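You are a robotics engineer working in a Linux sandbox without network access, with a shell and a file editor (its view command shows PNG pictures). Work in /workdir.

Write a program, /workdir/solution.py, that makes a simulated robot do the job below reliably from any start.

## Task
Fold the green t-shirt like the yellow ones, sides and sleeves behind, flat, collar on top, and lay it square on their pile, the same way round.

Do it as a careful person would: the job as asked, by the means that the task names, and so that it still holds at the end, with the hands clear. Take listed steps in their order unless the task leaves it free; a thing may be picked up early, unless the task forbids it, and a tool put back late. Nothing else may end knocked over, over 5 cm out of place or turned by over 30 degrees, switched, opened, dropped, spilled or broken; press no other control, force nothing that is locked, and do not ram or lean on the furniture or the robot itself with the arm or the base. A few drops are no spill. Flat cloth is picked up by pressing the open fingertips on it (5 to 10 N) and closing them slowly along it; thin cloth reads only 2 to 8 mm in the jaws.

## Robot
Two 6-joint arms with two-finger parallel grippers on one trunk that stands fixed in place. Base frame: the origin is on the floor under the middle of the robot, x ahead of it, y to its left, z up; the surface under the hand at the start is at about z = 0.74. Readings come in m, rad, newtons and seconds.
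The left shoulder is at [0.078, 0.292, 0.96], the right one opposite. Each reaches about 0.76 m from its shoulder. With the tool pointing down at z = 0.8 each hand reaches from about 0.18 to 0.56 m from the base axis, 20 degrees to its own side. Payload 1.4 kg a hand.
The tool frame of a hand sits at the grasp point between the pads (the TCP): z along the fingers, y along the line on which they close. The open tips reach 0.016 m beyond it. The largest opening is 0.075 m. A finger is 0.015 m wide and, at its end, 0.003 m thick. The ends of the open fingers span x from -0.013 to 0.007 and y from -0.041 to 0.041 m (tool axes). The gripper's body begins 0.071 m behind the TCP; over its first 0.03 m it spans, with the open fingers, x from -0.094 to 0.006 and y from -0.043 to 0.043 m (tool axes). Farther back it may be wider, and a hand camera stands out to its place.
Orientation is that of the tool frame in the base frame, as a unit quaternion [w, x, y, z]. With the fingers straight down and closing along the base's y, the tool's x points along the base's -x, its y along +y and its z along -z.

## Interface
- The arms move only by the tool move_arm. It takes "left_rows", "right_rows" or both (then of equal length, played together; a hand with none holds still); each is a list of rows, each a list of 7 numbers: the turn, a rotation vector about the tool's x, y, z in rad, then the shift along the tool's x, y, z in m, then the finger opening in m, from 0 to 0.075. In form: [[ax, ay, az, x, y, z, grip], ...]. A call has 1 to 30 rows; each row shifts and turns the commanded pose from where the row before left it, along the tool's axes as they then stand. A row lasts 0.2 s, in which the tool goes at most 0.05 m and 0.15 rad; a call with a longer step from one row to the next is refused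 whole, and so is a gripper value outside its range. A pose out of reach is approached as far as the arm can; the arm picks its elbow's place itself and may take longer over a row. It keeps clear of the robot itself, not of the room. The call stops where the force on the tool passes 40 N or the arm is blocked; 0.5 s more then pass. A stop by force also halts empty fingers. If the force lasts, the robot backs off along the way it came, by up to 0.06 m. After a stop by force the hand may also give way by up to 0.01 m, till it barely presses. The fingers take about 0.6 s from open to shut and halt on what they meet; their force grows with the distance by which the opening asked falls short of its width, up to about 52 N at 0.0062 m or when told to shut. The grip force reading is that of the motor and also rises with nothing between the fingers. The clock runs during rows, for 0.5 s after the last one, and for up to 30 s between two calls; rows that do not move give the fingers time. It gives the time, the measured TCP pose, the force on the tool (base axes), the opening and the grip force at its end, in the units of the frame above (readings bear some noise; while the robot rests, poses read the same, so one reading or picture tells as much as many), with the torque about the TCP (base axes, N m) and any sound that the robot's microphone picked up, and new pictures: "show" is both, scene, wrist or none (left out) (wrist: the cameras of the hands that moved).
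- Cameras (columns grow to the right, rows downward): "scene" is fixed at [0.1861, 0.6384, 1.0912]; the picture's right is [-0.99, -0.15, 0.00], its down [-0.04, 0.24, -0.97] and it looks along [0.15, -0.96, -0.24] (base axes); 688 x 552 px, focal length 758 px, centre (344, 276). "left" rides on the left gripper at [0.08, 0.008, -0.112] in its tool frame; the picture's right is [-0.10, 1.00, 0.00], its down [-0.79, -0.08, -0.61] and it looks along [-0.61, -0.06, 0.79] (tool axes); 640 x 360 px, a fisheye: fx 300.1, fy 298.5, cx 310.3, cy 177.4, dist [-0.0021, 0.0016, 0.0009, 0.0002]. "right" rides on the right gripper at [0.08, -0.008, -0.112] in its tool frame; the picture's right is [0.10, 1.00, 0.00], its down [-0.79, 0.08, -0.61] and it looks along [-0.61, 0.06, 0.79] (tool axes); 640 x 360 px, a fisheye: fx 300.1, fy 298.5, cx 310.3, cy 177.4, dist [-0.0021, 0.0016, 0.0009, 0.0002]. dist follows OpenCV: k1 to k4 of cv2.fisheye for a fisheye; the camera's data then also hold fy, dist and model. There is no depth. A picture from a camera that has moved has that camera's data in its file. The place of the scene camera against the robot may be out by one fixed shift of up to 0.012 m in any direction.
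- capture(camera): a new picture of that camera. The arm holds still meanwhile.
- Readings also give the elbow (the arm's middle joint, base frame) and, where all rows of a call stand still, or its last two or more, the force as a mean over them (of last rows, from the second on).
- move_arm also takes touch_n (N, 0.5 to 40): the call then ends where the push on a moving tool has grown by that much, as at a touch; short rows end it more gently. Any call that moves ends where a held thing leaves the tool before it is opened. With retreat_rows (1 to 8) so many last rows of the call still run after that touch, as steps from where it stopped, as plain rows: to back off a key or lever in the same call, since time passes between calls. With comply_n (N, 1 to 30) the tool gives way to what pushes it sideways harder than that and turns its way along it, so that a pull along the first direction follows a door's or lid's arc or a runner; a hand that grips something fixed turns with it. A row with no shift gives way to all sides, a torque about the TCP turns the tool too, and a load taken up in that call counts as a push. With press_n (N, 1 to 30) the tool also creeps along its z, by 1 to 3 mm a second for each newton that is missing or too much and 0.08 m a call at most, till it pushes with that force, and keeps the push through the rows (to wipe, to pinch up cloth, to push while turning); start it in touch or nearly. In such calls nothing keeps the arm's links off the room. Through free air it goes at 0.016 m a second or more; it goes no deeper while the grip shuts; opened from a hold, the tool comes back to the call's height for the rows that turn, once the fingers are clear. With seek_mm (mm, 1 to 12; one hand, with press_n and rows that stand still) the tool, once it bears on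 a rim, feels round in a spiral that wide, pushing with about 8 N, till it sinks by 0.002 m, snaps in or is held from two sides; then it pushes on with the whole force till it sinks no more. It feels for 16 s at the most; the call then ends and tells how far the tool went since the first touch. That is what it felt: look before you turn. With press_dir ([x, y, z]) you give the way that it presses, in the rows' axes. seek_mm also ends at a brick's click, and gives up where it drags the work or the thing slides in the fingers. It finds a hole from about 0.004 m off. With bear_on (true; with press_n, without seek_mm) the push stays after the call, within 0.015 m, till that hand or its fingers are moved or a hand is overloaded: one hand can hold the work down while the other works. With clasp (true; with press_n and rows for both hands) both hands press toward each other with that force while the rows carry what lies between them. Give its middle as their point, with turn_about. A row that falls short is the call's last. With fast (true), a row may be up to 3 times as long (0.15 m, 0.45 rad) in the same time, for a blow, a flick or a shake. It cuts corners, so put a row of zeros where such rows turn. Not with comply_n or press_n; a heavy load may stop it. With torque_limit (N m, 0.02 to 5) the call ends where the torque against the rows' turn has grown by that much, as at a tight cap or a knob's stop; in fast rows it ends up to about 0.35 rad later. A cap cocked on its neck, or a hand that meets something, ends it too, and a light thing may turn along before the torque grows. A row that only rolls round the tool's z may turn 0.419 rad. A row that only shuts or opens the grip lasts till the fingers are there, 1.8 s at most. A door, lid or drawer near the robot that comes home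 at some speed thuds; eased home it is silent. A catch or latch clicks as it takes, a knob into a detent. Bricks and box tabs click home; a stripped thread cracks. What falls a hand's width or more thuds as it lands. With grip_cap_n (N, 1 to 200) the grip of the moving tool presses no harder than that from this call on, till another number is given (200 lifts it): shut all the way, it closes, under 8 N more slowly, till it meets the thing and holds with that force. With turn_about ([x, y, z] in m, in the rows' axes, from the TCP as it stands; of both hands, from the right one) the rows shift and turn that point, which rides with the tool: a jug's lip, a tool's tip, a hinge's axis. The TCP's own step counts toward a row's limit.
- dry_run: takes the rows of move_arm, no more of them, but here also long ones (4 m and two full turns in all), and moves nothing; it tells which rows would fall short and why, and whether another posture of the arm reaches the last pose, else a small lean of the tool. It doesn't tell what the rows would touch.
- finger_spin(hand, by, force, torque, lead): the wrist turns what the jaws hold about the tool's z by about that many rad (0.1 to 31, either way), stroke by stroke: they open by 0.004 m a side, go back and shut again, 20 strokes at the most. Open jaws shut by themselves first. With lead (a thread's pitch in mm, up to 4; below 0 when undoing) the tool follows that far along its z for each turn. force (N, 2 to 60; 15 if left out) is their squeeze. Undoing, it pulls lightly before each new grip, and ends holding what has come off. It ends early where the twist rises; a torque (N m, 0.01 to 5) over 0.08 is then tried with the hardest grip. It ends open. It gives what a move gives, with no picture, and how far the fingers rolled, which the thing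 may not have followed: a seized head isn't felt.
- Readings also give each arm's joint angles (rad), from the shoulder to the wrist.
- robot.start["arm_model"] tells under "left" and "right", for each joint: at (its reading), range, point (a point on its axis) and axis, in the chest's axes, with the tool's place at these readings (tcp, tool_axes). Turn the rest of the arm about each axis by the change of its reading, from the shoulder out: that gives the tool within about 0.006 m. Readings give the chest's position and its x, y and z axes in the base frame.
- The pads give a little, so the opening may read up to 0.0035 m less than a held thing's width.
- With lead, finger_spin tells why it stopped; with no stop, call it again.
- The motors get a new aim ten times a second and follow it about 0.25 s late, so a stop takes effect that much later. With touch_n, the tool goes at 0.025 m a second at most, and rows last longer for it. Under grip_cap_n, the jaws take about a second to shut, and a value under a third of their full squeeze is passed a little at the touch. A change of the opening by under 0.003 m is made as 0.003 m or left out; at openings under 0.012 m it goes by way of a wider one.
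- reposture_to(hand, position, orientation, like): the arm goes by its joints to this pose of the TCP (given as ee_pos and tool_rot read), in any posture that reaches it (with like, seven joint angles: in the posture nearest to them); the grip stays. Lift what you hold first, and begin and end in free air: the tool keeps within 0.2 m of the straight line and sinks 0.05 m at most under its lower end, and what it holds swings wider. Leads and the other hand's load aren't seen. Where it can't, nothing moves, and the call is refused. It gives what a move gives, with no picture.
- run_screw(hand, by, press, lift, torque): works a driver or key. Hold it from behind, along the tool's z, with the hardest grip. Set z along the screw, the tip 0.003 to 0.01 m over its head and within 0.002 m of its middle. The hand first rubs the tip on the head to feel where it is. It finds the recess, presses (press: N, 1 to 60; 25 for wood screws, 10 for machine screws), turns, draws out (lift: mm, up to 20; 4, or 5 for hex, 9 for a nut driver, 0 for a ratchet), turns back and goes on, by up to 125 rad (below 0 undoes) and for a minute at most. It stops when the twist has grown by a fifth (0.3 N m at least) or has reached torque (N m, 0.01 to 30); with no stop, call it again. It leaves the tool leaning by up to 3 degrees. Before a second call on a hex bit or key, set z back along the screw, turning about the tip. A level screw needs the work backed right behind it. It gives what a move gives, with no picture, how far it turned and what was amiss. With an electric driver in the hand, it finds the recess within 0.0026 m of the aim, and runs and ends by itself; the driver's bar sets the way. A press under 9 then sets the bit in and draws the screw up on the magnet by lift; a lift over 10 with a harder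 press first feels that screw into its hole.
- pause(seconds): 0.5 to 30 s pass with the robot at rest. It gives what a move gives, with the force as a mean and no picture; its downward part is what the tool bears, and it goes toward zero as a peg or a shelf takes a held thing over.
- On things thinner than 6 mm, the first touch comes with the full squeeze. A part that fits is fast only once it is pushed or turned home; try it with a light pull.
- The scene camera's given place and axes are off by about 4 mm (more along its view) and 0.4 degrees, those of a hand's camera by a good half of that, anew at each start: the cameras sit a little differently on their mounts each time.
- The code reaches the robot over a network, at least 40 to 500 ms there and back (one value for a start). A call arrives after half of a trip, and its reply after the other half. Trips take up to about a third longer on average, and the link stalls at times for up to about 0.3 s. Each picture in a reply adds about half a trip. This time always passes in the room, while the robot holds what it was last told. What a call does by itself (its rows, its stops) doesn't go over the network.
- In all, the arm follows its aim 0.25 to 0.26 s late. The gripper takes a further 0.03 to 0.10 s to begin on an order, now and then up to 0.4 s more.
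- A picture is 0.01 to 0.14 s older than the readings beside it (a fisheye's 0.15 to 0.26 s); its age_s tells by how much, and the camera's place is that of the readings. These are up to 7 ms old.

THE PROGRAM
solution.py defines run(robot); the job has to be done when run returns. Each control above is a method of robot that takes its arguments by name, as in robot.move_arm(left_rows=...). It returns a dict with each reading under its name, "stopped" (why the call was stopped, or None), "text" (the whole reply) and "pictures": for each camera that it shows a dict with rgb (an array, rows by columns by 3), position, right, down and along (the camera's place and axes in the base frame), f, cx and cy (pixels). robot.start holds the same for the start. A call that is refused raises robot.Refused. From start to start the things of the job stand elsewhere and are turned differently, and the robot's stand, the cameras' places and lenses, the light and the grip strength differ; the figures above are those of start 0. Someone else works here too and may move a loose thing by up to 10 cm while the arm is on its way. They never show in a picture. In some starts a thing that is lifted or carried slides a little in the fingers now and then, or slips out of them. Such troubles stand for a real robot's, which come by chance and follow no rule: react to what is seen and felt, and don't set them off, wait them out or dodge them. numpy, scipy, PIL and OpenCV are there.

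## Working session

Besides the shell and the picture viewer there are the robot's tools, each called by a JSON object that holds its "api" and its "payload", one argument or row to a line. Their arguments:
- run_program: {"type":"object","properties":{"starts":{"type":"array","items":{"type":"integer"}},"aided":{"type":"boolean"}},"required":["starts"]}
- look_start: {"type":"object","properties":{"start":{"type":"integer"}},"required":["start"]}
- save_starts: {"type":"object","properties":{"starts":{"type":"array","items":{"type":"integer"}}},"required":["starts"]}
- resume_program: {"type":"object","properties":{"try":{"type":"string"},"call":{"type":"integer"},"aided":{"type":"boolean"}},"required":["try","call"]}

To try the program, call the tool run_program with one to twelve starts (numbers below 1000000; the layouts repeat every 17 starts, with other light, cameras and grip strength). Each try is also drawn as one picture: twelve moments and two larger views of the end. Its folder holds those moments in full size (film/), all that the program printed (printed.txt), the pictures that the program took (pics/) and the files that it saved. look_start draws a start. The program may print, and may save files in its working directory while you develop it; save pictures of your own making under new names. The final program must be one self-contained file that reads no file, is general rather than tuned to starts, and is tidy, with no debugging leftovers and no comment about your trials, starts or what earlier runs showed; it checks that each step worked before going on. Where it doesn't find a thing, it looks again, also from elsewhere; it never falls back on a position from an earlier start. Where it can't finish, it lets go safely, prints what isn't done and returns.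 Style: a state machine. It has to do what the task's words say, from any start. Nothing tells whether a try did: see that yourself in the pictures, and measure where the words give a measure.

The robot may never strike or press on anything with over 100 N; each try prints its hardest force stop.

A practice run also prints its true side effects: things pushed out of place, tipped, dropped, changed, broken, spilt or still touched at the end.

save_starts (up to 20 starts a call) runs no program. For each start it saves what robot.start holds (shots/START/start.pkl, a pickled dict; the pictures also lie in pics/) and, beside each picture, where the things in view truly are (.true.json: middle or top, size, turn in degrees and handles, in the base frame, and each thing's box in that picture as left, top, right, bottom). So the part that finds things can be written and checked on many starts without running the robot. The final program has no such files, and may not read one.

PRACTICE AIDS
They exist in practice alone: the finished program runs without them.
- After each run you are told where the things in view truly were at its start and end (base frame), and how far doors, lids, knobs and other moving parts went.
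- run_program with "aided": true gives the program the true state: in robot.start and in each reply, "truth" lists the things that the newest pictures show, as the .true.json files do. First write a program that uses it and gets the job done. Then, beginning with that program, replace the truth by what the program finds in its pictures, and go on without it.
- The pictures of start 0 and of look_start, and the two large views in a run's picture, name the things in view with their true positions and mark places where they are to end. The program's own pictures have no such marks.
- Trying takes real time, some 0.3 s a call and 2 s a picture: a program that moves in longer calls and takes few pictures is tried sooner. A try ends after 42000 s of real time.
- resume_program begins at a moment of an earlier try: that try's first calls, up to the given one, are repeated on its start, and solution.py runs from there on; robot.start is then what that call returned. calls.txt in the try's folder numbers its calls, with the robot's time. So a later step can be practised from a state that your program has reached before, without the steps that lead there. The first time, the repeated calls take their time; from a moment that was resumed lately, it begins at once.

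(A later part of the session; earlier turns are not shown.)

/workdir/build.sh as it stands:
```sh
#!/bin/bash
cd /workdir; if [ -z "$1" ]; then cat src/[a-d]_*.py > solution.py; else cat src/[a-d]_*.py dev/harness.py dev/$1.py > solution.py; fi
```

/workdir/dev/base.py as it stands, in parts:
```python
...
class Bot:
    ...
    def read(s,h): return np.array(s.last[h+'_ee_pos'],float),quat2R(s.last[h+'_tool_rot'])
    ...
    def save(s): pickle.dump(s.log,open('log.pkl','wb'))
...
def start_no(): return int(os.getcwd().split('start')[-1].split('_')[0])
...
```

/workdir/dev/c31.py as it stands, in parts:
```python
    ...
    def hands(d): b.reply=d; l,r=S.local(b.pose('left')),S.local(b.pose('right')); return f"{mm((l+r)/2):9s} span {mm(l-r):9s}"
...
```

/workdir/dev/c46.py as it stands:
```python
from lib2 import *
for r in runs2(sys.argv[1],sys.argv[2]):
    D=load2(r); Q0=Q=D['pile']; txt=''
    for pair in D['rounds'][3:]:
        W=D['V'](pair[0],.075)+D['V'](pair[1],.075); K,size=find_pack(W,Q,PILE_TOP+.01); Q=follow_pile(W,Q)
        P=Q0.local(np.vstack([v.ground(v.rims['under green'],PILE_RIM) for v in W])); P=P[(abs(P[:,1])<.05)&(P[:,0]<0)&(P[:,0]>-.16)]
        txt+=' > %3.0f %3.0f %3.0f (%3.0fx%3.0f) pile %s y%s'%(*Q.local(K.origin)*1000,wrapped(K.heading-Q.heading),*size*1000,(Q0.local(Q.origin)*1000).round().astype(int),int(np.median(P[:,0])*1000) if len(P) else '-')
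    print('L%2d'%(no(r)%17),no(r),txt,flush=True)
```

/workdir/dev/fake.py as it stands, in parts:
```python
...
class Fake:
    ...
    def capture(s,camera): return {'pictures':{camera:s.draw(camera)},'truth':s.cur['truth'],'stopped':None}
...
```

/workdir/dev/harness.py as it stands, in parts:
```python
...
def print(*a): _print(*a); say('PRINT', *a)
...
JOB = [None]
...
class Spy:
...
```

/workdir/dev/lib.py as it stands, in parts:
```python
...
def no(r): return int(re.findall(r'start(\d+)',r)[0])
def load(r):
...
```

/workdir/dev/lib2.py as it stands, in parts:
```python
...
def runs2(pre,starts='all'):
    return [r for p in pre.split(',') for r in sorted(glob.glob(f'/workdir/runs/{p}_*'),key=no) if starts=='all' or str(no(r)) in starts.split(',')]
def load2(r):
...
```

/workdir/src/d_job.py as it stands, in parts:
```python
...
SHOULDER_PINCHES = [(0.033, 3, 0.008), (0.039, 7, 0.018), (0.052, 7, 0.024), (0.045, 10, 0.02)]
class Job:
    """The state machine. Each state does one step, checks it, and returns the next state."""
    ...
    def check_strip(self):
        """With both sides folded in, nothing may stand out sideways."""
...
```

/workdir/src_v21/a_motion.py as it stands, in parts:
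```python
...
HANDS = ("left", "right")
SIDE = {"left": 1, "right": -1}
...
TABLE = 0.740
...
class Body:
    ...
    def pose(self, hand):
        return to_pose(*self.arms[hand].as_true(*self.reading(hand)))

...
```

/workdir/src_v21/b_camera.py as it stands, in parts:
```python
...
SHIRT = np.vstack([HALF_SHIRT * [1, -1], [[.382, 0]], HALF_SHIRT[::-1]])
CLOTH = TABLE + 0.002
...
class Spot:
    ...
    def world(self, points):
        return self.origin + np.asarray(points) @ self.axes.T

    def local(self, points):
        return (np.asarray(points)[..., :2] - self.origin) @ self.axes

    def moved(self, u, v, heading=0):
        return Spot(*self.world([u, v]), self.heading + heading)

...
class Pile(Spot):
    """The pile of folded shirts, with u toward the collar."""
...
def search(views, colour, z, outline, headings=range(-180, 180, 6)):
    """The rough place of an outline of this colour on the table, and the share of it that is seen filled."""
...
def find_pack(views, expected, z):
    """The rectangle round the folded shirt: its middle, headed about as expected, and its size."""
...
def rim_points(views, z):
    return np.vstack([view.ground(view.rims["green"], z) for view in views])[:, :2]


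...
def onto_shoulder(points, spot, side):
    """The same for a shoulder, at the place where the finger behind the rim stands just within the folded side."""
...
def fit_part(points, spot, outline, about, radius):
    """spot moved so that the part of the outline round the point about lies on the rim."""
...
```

View /workdir/dev/v.png

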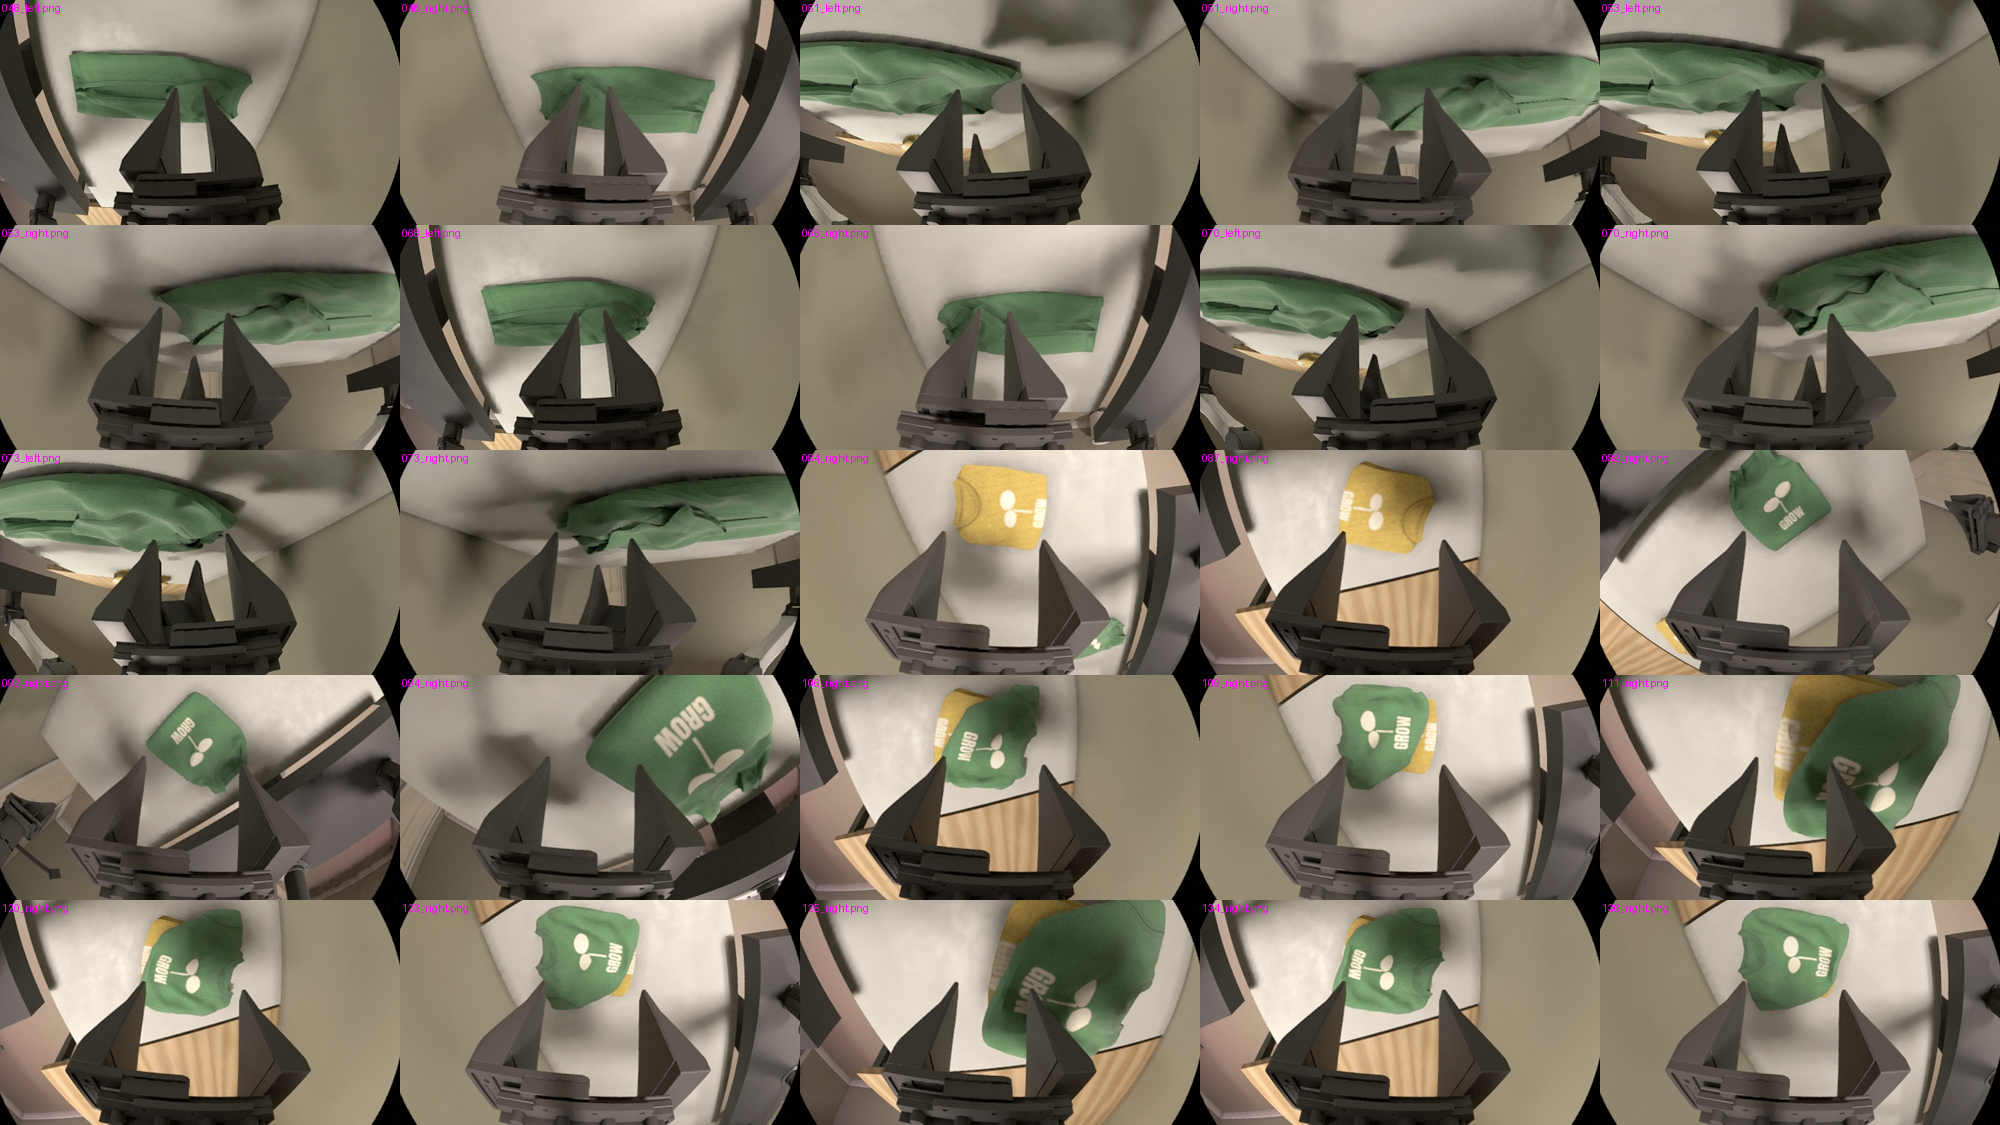

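View /workdir/dev/f036.png

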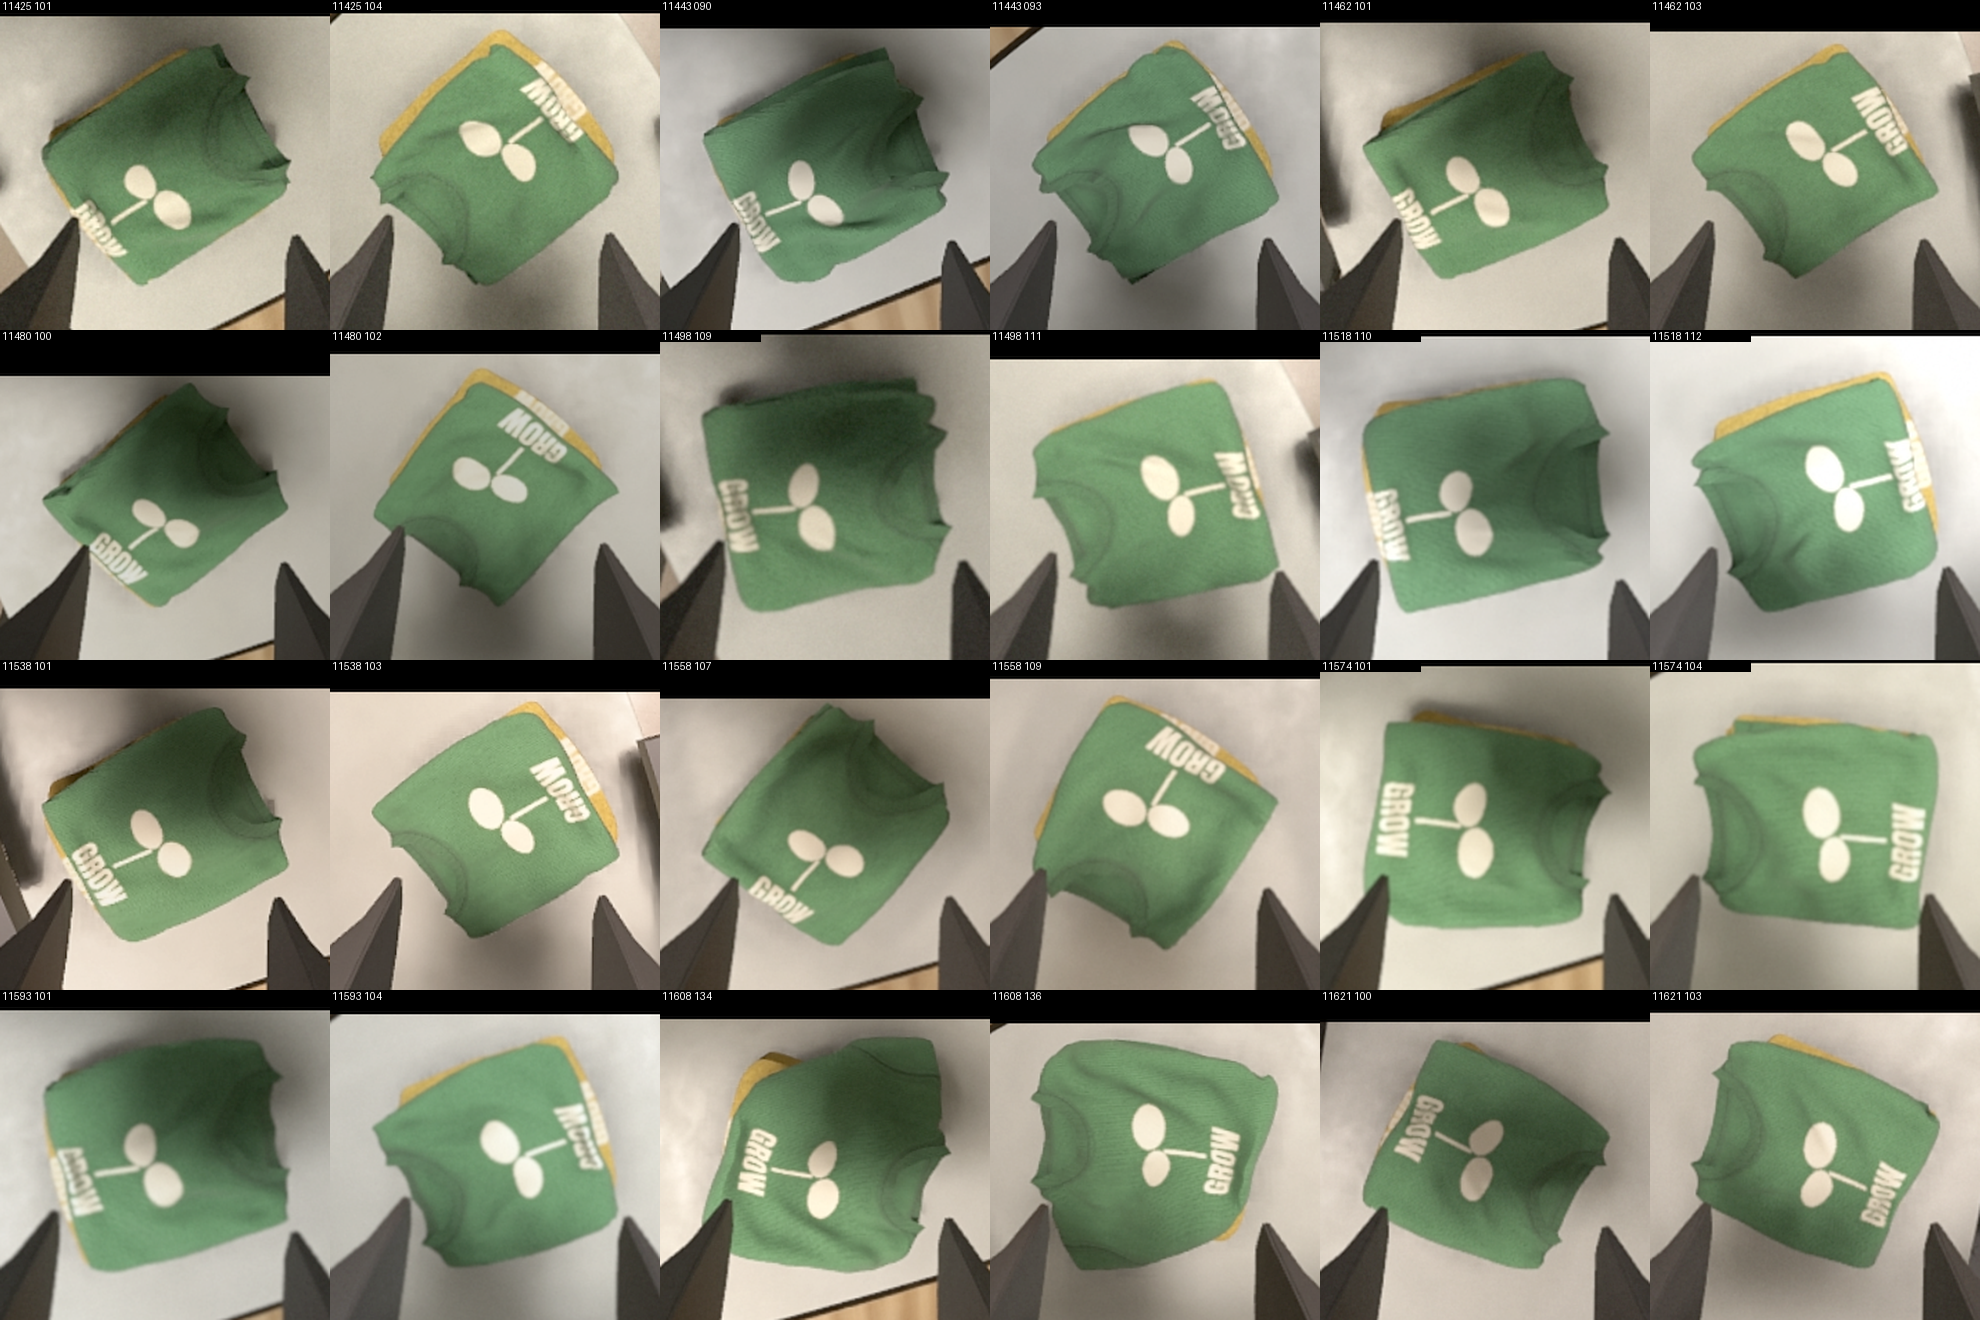

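```bash
cd /workdir/dev && export OMP_NUM_THREADS=1; timeout 280 python c46.py 036 all;  IMG=1 timeout 280 python c45.py 036 11443,11608,11425,11498,11518,11593; cat harness.py; cat r3.py; cat e17.py
```

```text
L 1 11425  >  33   1   3 (180x165) pile [-1  3] y-75 >   6   6   1 (180x161) pile [-1  3] y-94
L 2 11443  >  40   6   1 (180x174) pile [-2  3] y-75 >   4   0  -1 (189x172) pile [-2  3] y-94
L 4 11462  >  33  -7   0 (181x166) pile [-3  3] y-77 >   2   0   1 (190x167) pile [-4  5] y-
L 5 11480  >  40 -15   1 (178x169) pile [-4  3] y-79 >  12   3   1 (195x173) pile [-4  1] y-99
L 6 11498  >  35  -1   4 (182x183) pile [-4  2] y-77 >   2   4  -1 (192x180) pile [-4  2] y-
L 9 11518  >  22   5   4 (187x169) pile [-1  3] y-86 >   5   6   1 (187x165) pile [-1  3] y-
L12 11538  >  35  -4  -5 (175x173) pile [0 3] y-77 >   6   0   1 (186x173) pile [0 3] y-95
L15 11558  >  35 -10  -1 (192x178) pile [-5  3] y-80 >   7   2   2 (192x175) pile [-5  3] y-100
L14 11574  >  24  -6   5 (193x164) pile [0 2] y-92 >  -4  -0   3 (192x164) pile [0 2] y-
L16 11593  >  31  -2   6 (181x183) pile [-5  2] y-78 >   6   9   2 (186x179) pile [-3 -1] y-
L14 11608  >  17   3   2 (185x227) pile [-4  6] y-89 >   5  -2   6 (211x228) pile [-4  6] y-97 >   1   1   3 (220x229) pile [-4  6] y-99
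L10 11621  >  26  -1   1 (181x178) pile [-3  3] y-84 >   0   4   4 (197x177) pile [-1  1] y-
11425 L 1 left [69 72 73 73 71 66] right [72 81 86 86 88 85] sum [141 153 159 159 158 151]  164x185 165x180 161x180
11443 L 2 left [86 86 87 88 87 80] right [80 85 85 83 80 76] sum [166 171 172 171 167 156]  175x189 174x180 172x189
11498 L 6 left [76 81 84 87 88 86] right [76 76 79 79 79 79] sum [152 156 163 166 167 165]  180x194 183x182 179x191
11518 L 9 left [72 77 80 80 77 74] right [78 72 76 79 84 85] sum [150 149 156 159 162 159]  170x190 169x187 165x189
11593 L16 left [78 84 92 92 87 81] right [85 88 90 89 86 84] sum [164 172 182 181 173 165]  185x196 183x181 179x187
11608 L14 left [85 85 85 84 77 61] right [74 85 88 86 83 75] sum [159 170 173 170 160 136]  185x223 227x185 229x210 227x220

# ---------------------------------------------------------------- development harness
import os as _os, pickle as _pickle, time as _time, sys as _sys
np.set_printoptions(precision=3, suppress=True, linewidth=200)
_out = None
def say(*a):
    global _out
    if _out is None: _out = open('say.txt', 'w')
    _print(*a, file=_out, flush=True)
_print = print
def print(*a): _print(*a); say('PRINT', *a)
def start_no(): return int(_os.getcwd().split('start')[-1].split('_')[0])
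def run_no(): return int(_os.getcwd().split('/')[-1].split('_')[0])
def truth(r, name):
    t = r.get('truth')
    if isinstance(t, dict): t = t.get('things')
    return [x for x in (t or []) if name in x['name']]
def mm(a): return str((np.asarray(a) * 1000).round().astype(int).tolist()).replace(' ', '')
Spot.__repr__ = lambda s: f'<{s.origin[0]:.3f},{s.origin[1]:.3f},{s.heading:.1f}>'
JOB = [None]
def tag():
    f, names = _sys._getframe(1), []
    while f: names.append(f.f_code.co_name); f = f.f_back
    names = [n for n in names[::-1] if hasattr(Job, n) or hasattr(Hands, n)]
    names = [n for n in names if n not in ('run', 'call', 'play', 'follow', 'travel', 'look', 'locate', 'look_over', 'look_round', 'lay_over', '__init__', 'set_pack')]
    names = [n for i, n in enumerate(names) if i == 0 or n != names[i - 1]]
    if names and JOB[0] and hasattr(JOB[0], names[0]): names[0] += str(JOB[0].tried(getattr(JOB[0], names[0])))
    return '.'.join(names)
class Spy:
    def __init__(s, robot):
        s.r = robot; s.start = robot.start; s.Refused = robot.Refused; s.log = []; s.t0 = _time.time(); s.body = None; s.last = robot.start; s.told = ''
        s.keep(robot.start, 'start')
    def keep(s, r, t=None):
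        d = {k: v for k, v in r.items() if k != 'text'}; d['tag'] = t or tag(); d.setdefault('pictures', None)
        if s.body:
            d['error'] = {h: a.error.copy() for h, a in s.body.arms.items()}
            d['job'] = {k: [*v.origin.tolist(), v.heading] for k, v in dict(vars(JOB[0]), pile=JOB[0].pile).items() if isinstance(v, Spot)}
        s.log.append(d)
    def move_arm(s, **kw):
        t = tag(); j = JOB[0]
        told = f'  KNOW shirt {j.shirt} neck {j.neck} pack {j.pack} pile {j.pile} bulge {getattr(j,"bulge",None)}'
        if told != s.told: say(told); s.told = told
        if any(t.endswith(e) for e in PICTURES): kw.setdefault('show', 'both' if t.endswith('carry') else 'wrist')
        r = s.r.move_arm(**kw); s.last = r; s.keep(r, t)
        n = len(kw.get('left_rows') or kw['right_rows'])
        msg = f"{len(s.log)-1} {t} n={n} t={r['time']:.1f} rt={_time.time()-s.t0:.0f}"
        old = s.body.reply; s.body.reply = r
        for h in HANDS:
            if kw.get(h + '_rows'):
                p = s.body.pose(h); dp = s.body.reading(h)[0] - s.body.arms[h].place
                msg += f" | {h[0]} {mm(p*[1,1,1,.001,.001,.001])} d{mm(dp)} F{mm(np.array(r[h+'_wrist_force'])/1000)} w={r[h+'_gripper_width']*1000:.1f}/{r[h+'_grasp_force']:.0f}"
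        s.body.reply = old
        say(msg)
        short = [k[:20] + ': ' + str(r[k]) for k in r if 'out of reach' in k]
        if r['stopped'] or short: say('  STOP', t, r['stopped'], short)
        g = truth(r, 'green')
        if g and r.get('pictures') and t.startswith('check'):
            y = [y for y in truth(r, 'yellow') if y['centre'][2] > .76]; g = g[0]
            S = Spot(*y[0]['centre'][:2], y[0]['yaw'] + 90) if 'pile' in t and y else j.pack or j.shirt
            for key in ('own_corners', 'corners'):
                P = np.array(g[key] + [g['neck']]); say('  RES', t, S, g['top_z'], key[:3], mm(np.c_[S.local(P), P[:, 2] - TABLE]))
        if t.endswith('views') and t.startswith('check'): s.save()
        return r
    def capture(s, camera):
        r = s.r.capture(camera=camera); d = dict(s.last); d.update(r); s.keep(d); return r
    def __getattr__(s, k): return getattr(s.r, k)
    def save(s): _pickle.dump(s.log, open('log.pkl', 'wb'))
PICTURES = ['pinch.press', 'pinch.still', 'carry']
def run(robot):
    spy = Spy(robot); job = JOB[0] = Trial(spy); spy.body = job.hands
    try: job.run()
    finally: spy.save()

class Trial(Job):
    def attempt(self, opening=.033, inside=.003, dip=0, splay=15, force=9, slow=0):
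        hands = self.hands
        edges = {hand: self.neck.moved(0.381, k * 0.073, k * 15) for hand, k in SIDE.items()}
        def onto(points, spot):
            return onto_shoulder(points, spot, np.sign(self.neck.local(spot.origin)[1]))
        def plan():
            return hands.best_plan([{hand: edges[hand].moved(-inside - opening, 0, k * (splay - 15)).pose(opening / 2, 0, 0, -90 * k, -dip * k, 20)[None] for hand, k in SIDE.items()}], [LEVEL])
        hands.hover(plan(), CLOTH, min(opening + 0.016, OPEN))
        for view in hands.views(HANDS):
            edges[view.hand] = onto(rim_points([view], CLOTH), edges[view.hand])
        if slow:
            still = hands.still
            def s2(h, grips, **o):
                if grips == [0.0]: still(h, list(np.linspace(opening, .013, 7)[1:]), **hands.downward(h, force))
                return still(h, grips, **o)
            hands.still = s2
        try: hands.pinch(plan(), edges, opening, onto=onto, tries=1, force=force)
        except Failed as e: print(e)
        hands.rise(HANDS, .03); hands.views(HANDS)
        print('W', [round(hands.reply[h + '_gripper_width'] * 1000, 1) for h in HANDS])
VARIANTS = {25: dict(opening=.039), 26: dict(opening=.039, dip=6), 27: dict(opening=.058), 28: dict(opening=.039, force=16), 29: dict(opening=.039, slow=1), 30: dict(opening=.039, splay=45), 31: dict(opening=.039, inside=.016)}
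def setup(robot):
    start, error = _pickle.load(open('/workdir/dev/s10452.pkl', 'rb'))
    class R:
        Refused = robot.Refused; move_arm = staticmethod(robot.move_arm)
    R.start = dict(start, **robot.start)
    spy = Spy(R); job = JOB[0] = Trial(spy); spy.body = job.hands
    for h in HANDS: job.hands.arms[h].error = error[h]
    job.shirt, job.neck = Spot(0.269,0.011,-2.9), Spot(0.262,0.010,-1.1); job.hem = job.shirt; job.hands.pile = Pile(0.493,-0.452,-22.8); job.spread = []
    return spy, job
def run(robot):
    spy, job = setup(robot)
    print(VARIANTS[run_no()])
    try: job.attempt(**VARIANTS[run_no()])
    finally: spy.save()
class Trial(Job): pass
```

View /workdir/dev/v.png

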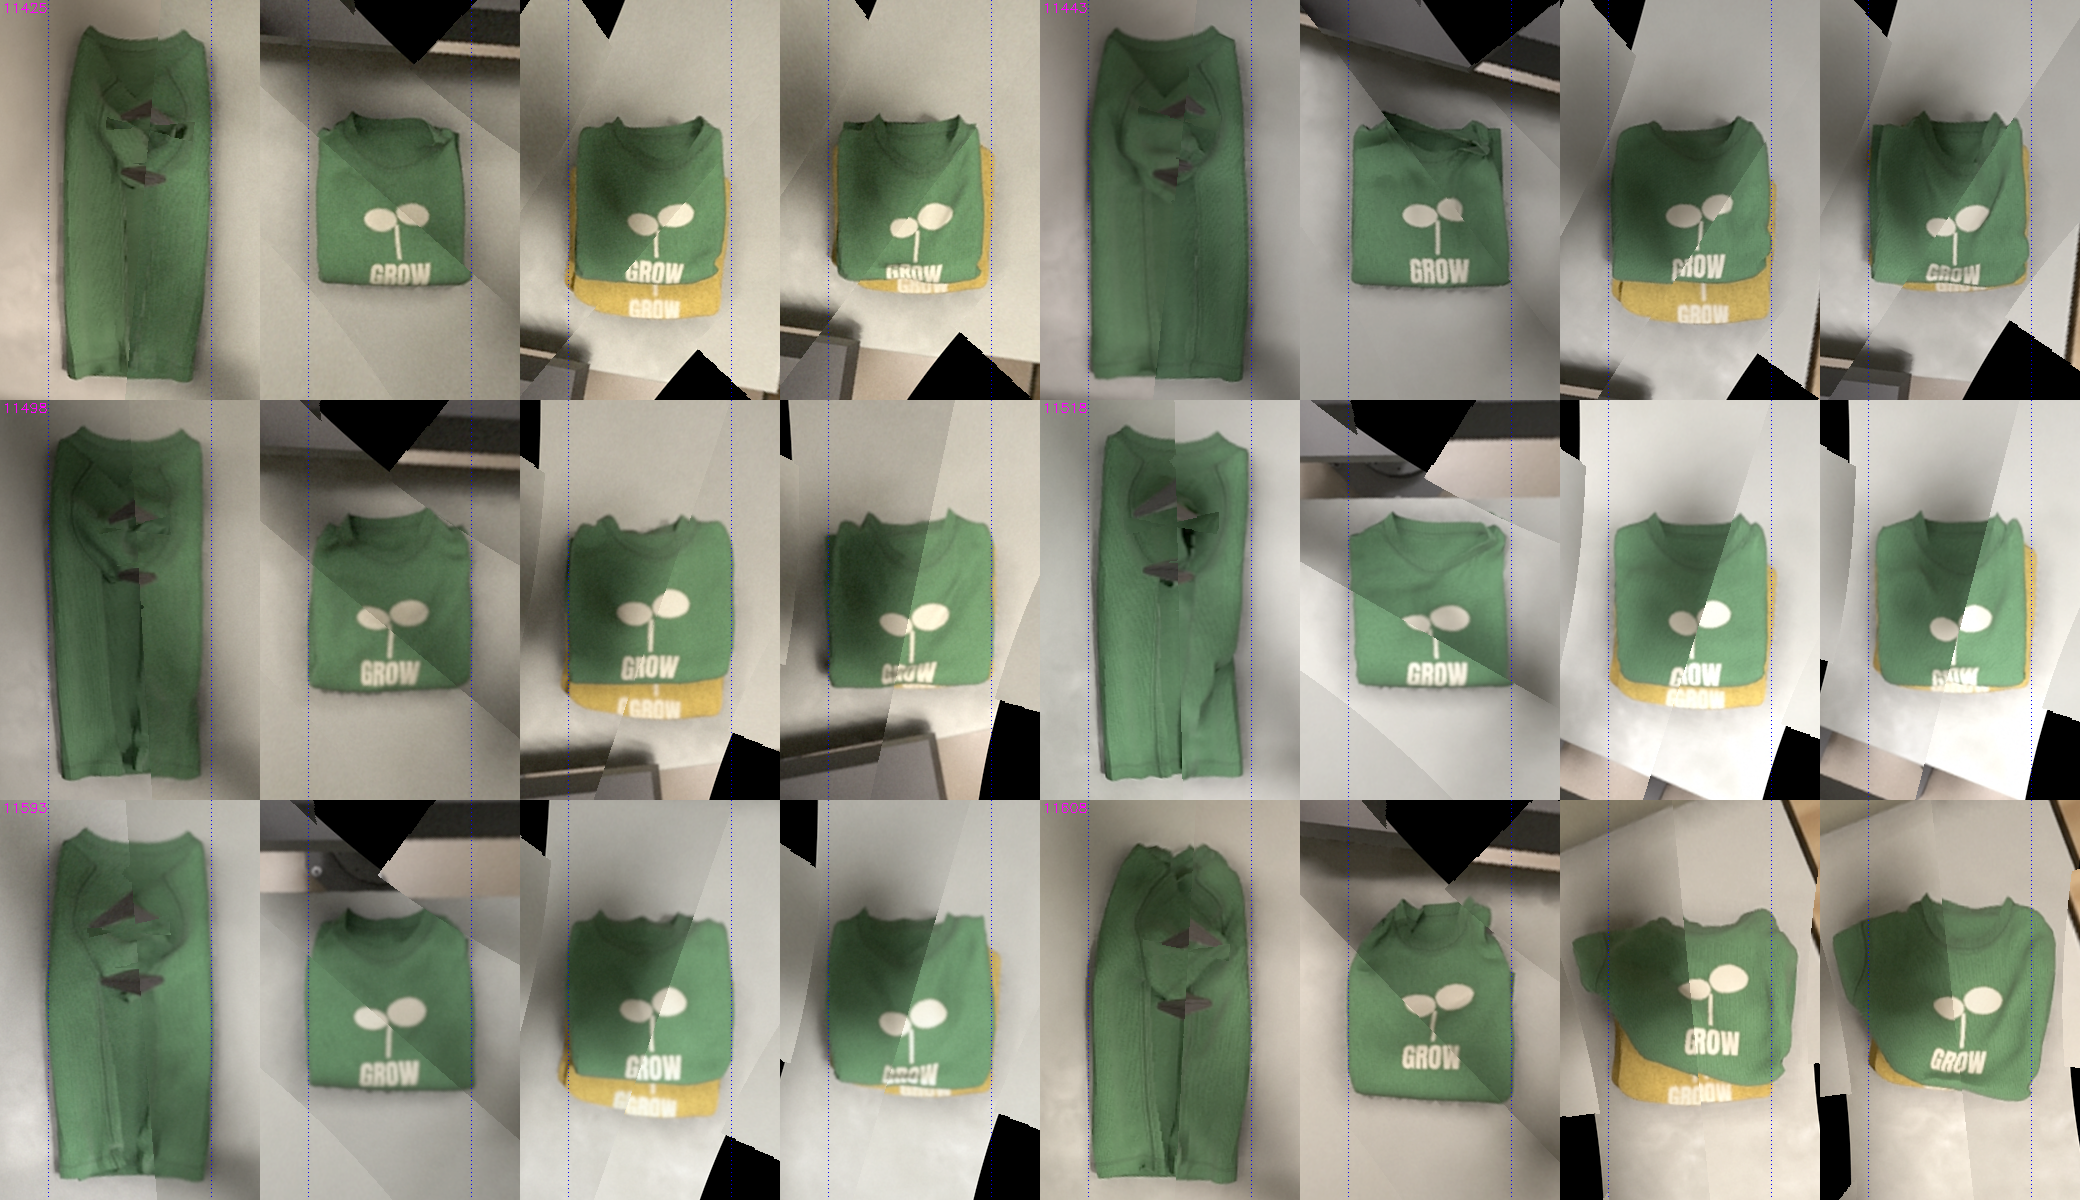

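```bash
cd /workdir; cat > dev/r4.py <<'E'
class Trial(Job): pass
def setup(robot, folder):
    start = _pickle.load(open('/workdir/shots/%d/start.pkl' % (start_no() % 17), 'rb')); error, S, Q = _pickle.load(open(f'/workdir/runs/{folder}/cal2.pkl', 'rb'))
    class R:
        Refused = robot.Refused; move_arm = staticmethod(robot.move_arm); capture = staticmethod(robot.capture)
    R.start = dict(start, **{k: v for k, v in robot.start.items() if k != 'pictures'})
    spy = Spy(R); job = JOB[0] = Trial(spy); spy.body = job.hands
    for h in HANDS: job.hands.arms[h].error = error[h]
    job.hands.pile = Pile(*Q); job.spread = []
    return spy, job
def run(robot):
    print(robot.start['text'])
    spy, job = setup(robot, '036_start11608')
    print({h: job.hands.pose(h) for h in HANDS})
    for c in ('scene', 'left', 'right'): robot.capture(camera=c)
E
./build.sh r4
```

```text
(no output)
```

{"api": "resume_program", "payload": {
  "try": "036_start11608",
  "call": 44
}}

```text
start 11608: the program ran to its end; ended at 103 s after 3 calls; force stops 0; side effects: tee is still touched; picture: runs/037_start11608/film.png
truly, at the start (base frame, m): green t-shirt middle [0.423, 0.011, 0.742], its own corners (two of the hem, then the upper outer ends) [[0.19, -0.091, 0.742], [0.256, 0.203, 0.742], [0.572, 0.214, 0.743], [0.471, -0.236, 0.743]], the middle of its top edge [0.598, -0.028, 0.742], 100% lying open; folded yellow t-shirt middle [0.488, -0.454, 0.77], turned -114.0 degrees; folded yellow t-shirt middle [0.49, -0.452, 0.75], turned -116.0 degrees
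truly, at the end (base frame, m): green t-shirt middle [0.441, 0.025, 0.763], its own corners (two of the hem, then the upper outer ends) [[0.266, 0.003, 0.754], [0.268, 0.034, 0.753], [0.514, -0.03, 0.769], [0.495, 0.06, 0.788]], the middle of its top edge [0.557, 0.051, 0.818], 40% lying open; folded yellow t-shirt middle [0.488, -0.454, 0.77], turned -114.0 degrees; folded yellow t-shirt middle [0.49, -0.452, 0.75], turned -116.0 degrees
time: 100.8
left_ee_pos: [0.5181, 0.0672, 0.8731]
left_tool_rot: [0.262, 0.601, 0.721, -0.225]
left_wrist_force: [0.6, -0.3, -0.1]
left_torque: [0.02, -0.02, 0.01]
left_gripper_width: 0.0048
left_grasp_force: 13.5
left_joint angles: [0.342, 0.75, 0.0, 1.288, 0.712, 0.969, -0.925]
left_elbow: [0.2478, 0.233, 1.153]
right_ee_pos: [0.5175, -0.0628, 0.8746]
right_tool_rot: [0.297, -0.589, 0.728, 0.186]
right_wrist_force: [1.0, -0.3, -0.4]
right_torque: [0.0, 0.02, -0.01]
right_gripper_width: 0.0
right_grasp_force: 44.8
right_joint angles: [0.372, 0.66, 0.0, 1.456, 0.511, 1.047, -0.846]
right_elbow: [0.2291, -0.234, 1.169]
left joints allow a turn about the tool's z of: [1.047, -3.142]
right joints allow a turn about the tool's z of: [2.967, -1.222]
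chest position: [0.0001, 0.0001, 0.96]
chest axes: [[1.0, 0.0, 0.0], [0.0, 1.0, 0.0], [0.0, 0.0, 1.0]]
stopped in row 6 (right hand): the held thing left the tool; the commanded pose is now the measured one
{'left': array([  0.526,   0.056,   0.855, -80.646,  -0.58 ,  37.393]), 'right': array([ 0.525, -0.058,  0.851, 75.915, -0.43 , 37.303])}
```

```bash
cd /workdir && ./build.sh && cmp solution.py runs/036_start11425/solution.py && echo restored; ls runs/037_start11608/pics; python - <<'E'
import glob,os
from PIL import Image
P=sorted(glob.glob('/workdir/runs/037_start11608/pics/*.png'))[-3:]
M=Image.new('RGB',(1968,552)); x=0
for p in P:
    im=Image.open(p).convert('RGB').point(lambda v:int(255*(v/255)**.7)); M.paste(im,(x,0)); x+=im.width
M.save('/workdir/dev/v.png')
E
```

```text
restored
061_scene.json
061_scene.png
062_left.json
062_left.png
063_right.json
063_right.png
```

View /workdir/dev/v.png

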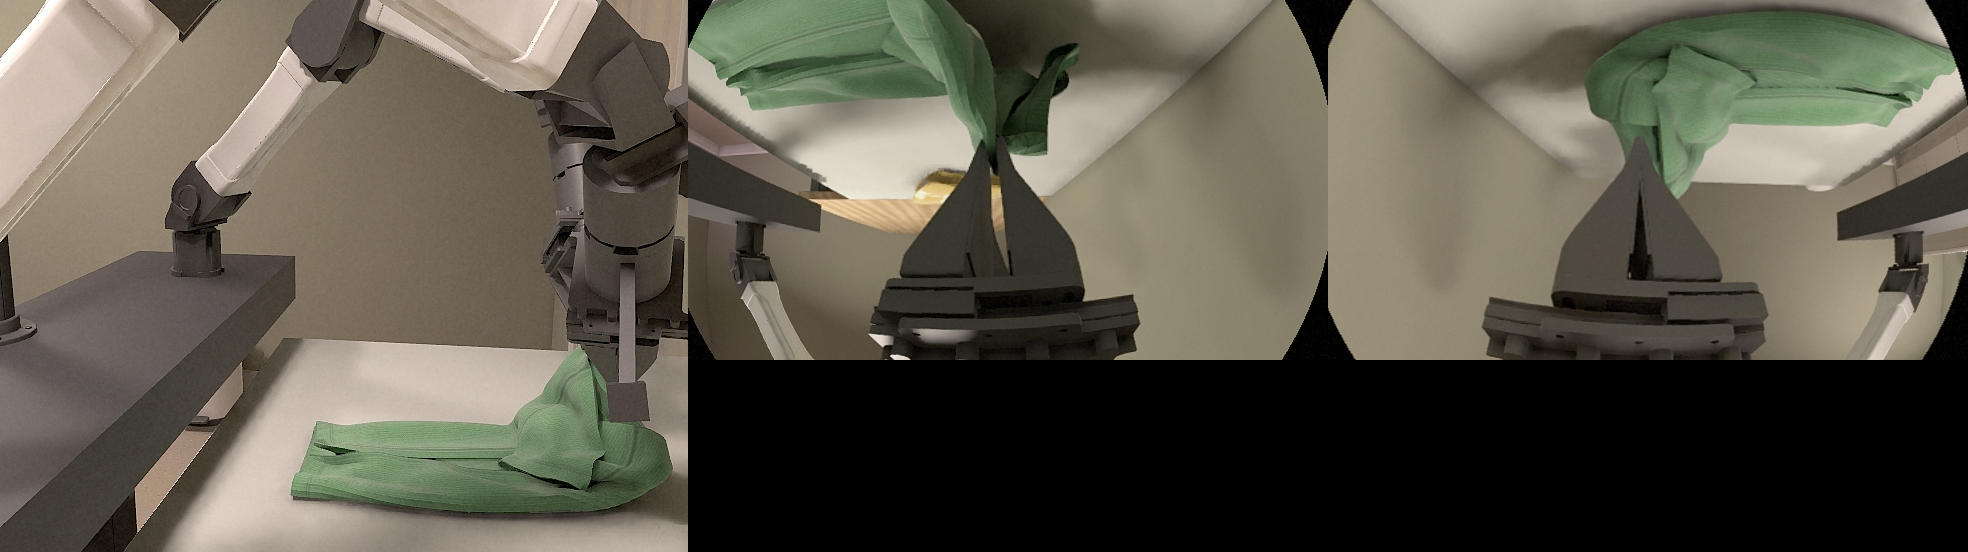

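```bash
cd /workdir/dev && cat > c51.py <<'E'
# state of the job at each try at the shoulders, rebuilt from the pictures
from lib2 import *
for f in ('c_hands','d_job'): exec(open(f'/workdir/src_v21/{f}.py').read())
def tries(r):
    D=load2(r); G=D['G']; n1=D['rounds'][1][0]['right']['n']; out=[]
    for i,g in enumerate(G):
        if any(g is o for o in D['over']) and g['right']['n']<n1 and i+2<len(G) and len(G[i+1])==2 and len(G[i+2])==2 and not any(G[i+j] is o for o in D['over'] for j in (1,2)) and all(G[i+2][h]['position'][0]>.5 for h in HANDS):
            V=D['V'](g,.02); ol=np.clip(SHIRT,[-1,-.085],[1,.085]); rough,_=search(V,'green',CLOTH,ol,np.arange(-30,31,3))
            j=Job.__new__(Job); j.seen=V; j.shirt=fit_part(rim_points(V,CLOTH),rough,ol,[.2,0],.3); j.locate=lambda:None; j.visits={}; j.off_centre=lambda:False; j.check_strip()
            edges={h:j.neck.moved(.381,k*.073,k*15) for h,k in SIDE.items()}; op=SHOULDER_PINCHES[len(out)][0]+.016
            for gg in G[i+1:i+3]:
                for v in D['V'](gg,op): edges[v.hand]=onto_shoulder(rim_points([v],CLOTH),edges[v.hand],SIDE[v.hand]) or edges[v.hand]
            out.append((j.shirt,j.neck,j.hem,edges))
    return D,out
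if __name__=='__main__':
    rows=[]
    for r in runs2(sys.argv[1],sys.argv[2]):
        D,T=tries(r); pair=D['rounds'][2]; W=D['V'](pair[0],.075)+D['V'](pair[1],.075); K,size=find_pack(W,T[-1][0].moved(.08,0,180),TABLE+.01); hem=T[-1][2]
        print(no(r),'L%2d'%(no(r)%17),' | '.join(str([(t[2].local(t[3][h].origin)*1000).round().astype(int).tolist() for h in HANDS]) for t in T),'pack',(size*1000).round(),'fold at %.0f collar at %.0f'%tuple(1000*hem.local(K.world([[-size[0]/2,0],[size[0]/2,0]]))[:,0]),flush=True)
        if no(r)==11608: pickle.dump([[*S.origin,S.heading] for S in [*T[0][:3],*T[0][3].values()]],open('s11608.pkl','wb'))
E
export OMP_NUM_THREADS=1; timeout 570 python c51.py 032,033,034,035,036 all
```

```text
10608 L 0 [[371, 67], [378, -63]] pack [190. 178.] fold at 161 collar at -27
10626 L 1 [[382, 61], [376, -77]] pack [199. 183.] fold at 167 collar at -32
10644 L 2 [[371, 78], [375, -70]] pack [207. 184.] fold at 161 collar at -46
10662 L 3 [[374, 59], [374, -62]] pack [195. 185.] fold at 167 collar at -29
10680 L 4 [[376, 66], [371, -60]] | [[351, 68], [367, -62]] pack [208. 177.] fold at 157 collar at -50
10698 L 5 [[381, 72], [370, -61]] pack [204. 184.] fold at 161 collar at -42
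10716 L 6 [[379, 65], [378, -62]] pack [206. 182.] fold at 173 collar at -33
10735 L 8 [[376, 67], [375, -68]] pack [197. 189.] fold at 168 collar at -28
10754 L10 [[384, 65], [376, -72]] pack [192. 195.] fold at 170 collar at -21
10775 L14 [[378, 69], [381, -76]] pack [198. 177.] fold at 152 collar at -47
10793 L15 [[377, 57], [367, -78]] pack [178. 174.] fold at 155 collar at -22
10809 L14 [[378, 74], [374, -72]] pack [200. 189.] fold at 155 collar at -44
10819 L 7 [[372, 75], [371, -72]] pack [202. 184.] fold at 164 collar at -37
10838 L 9 [[362, 89], [364, -70]] pack [196. 197.] fold at 151 collar at -45
10857 L11 [[370, 69], [366, -69]] pack [206. 198.] fold at 163 collar at -43
10875 L12 [[376, 66], [378, -53]] pack [189. 169.] fold at 165 collar at -24
10893 L13 [[374, 69], [376, -68]] pack [195. 186.] fold at 166 collar at -29
10913 L16 [[374, 80], [377, -72]] pack [201. 200.] fold at 163 collar at -38
10924 L10 [[371, 66], [369, -77]] pack [192. 187.] fold at 165 collar at -27
10945 L14 [[382, 73], [374, -50]] pack [194. 171.] fold at 157 collar at -37
10952 L 4 [[374, 68], [375, -67]] pack [199. 188.] fold at 172 collar at -26
10980 L15 [[380, 69], [375, -79]] pack [209. 191.] fold at 161 collar at -48
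10985 L 3 [[375, 74], [383, -61]] pack [192. 180.] fold at 164 collar at -28
11009 L10 [[380, 75], [377, -82]] pack [195. 204.] fold at 163 collar at -32
11026 L10 [[379, 67], [384, -66]] pack [192. 172.] fold at 165 collar at -27
11044 L11 [[379, 72], [373, -66]] pack [206. 188.] fold at 164 collar at -42
11066 L16 [[374, 67], [382, -61]] pack [196. 180.] fold at 164 collar at -32
11081 L14 [[388, 65], [378, -68]] pack [193. 169.] fold at 163 collar at -29
11096 L12 [[380, 64], [380, -56]] pack [198. 170.] fold at 165 collar at -34
11105 L 4 [[377, 67], [378, -75]] pack [193. 181.] fold at 160 collar at -31
11121 L 3 [[367, 64], [378, -64]] pack [195. 173.] fold at 166 collar at -28
11145 L10 [[380, 69], [377, -75]] pack [194. 182.] fold at 163 collar at -31
11163 L11 [[376, 76], [371, -68]] pack [204. 191.] fold at 158 collar at -46
11185 L16 [[375, 66], [380, -60]] pack [199. 180.] fold at 167 collar at -32
11195 L 9 [[380, 62], [374, -74]] pack [201. 183.] fold at 168 collar at -31
11218 L15 [[380, 70], [378, -64]] pack [206. 176.] fold at 162 collar at -44
11234 L14 [[381, 76], [378, -62]] pack [195. 170.] fold at 155 collar at -37
11237 L 0 [[378, 64], [374, -68]] pack [201. 182.] fold at 164 collar at -36
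11268 L14 [[380, 81], [383, -59]] pack [200. 172.] fold at 163 collar at -37
11279 L 8 [[371, 65], [381, -51]] | [[359, 66], [380, -49]] pack [200. 163.] fold at 159 collar at -37
11298 L10 [[368, 72], [380, -57]] pack [192. 176.] fold at 167 collar at -25
11319 L14 [[377, 67], [377, -81]] pack [203. 177.] fold at 161 collar at -42
11335 L13 [[371, 64], [377, -72]] pack [214. 178.] fold at 170 collar at -44
11346 L 7 [[370, 71], [374, -77]] pack [196. 195.] fold at 165 collar at -31
11359 L 3 [[382, 69], [385, -55]] pack [194. 179.] fold at 169 collar at -24
11387 L14 [[387, 63], [385, -69]] pack [202. 176.] fold at 160 collar at -42
11406 L16 [[366, 66], [371, -73]] pack [194. 188.] fold at 158 collar at -35
11418 L11 [[373, 63], [382, -59]] pack [193. 167.] fold at 161 collar at -29
11425 L 1 [[383, 54], [377, -61]] pack [185. 164.] fold at 169 collar at -15
11443 L 2 [[371, 69], [382, -58]] pack [189. 175.] fold at 167 collar at -19
11462 L 4 [[377, 74], [384, -55]] pack [199. 170.] fold at 166 collar at -32
11480 L 5 [[374, 50], [363, -80]] pack [198. 172.] fold at 168 collar at -30
11498 L 6 [[372, 69], [373, -67]] pack [194. 180.] fold at 158 collar at -35
11518 L 9 [[382, 59], [374, -67]] pack [190. 170.] fold at 161 collar at -29
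11538 L12 [[379, 74], [380, -64]] pack [199. 172.] fold at 162 collar at -36
11558 L15 [[382, 65], [376, -66]] pack [199. 179.] fold at 168 collar at -31
11574 L14 [[385, 63], [380, -69]] pack [195. 168.] fold at 159 collar at -35
11593 L16 [[369, 74], [374, -67]] pack [196. 185.] fold at 163 collar at -33
11608 L14 [[379, 60], [382, -66]] | [[357, 45], [341, -70]] pack [223. 185.] fold at 159 collar at -63
11621 L10 [[376, 66], [382, -65]] pack [202. 175.] fold at 167 collar at -35
```

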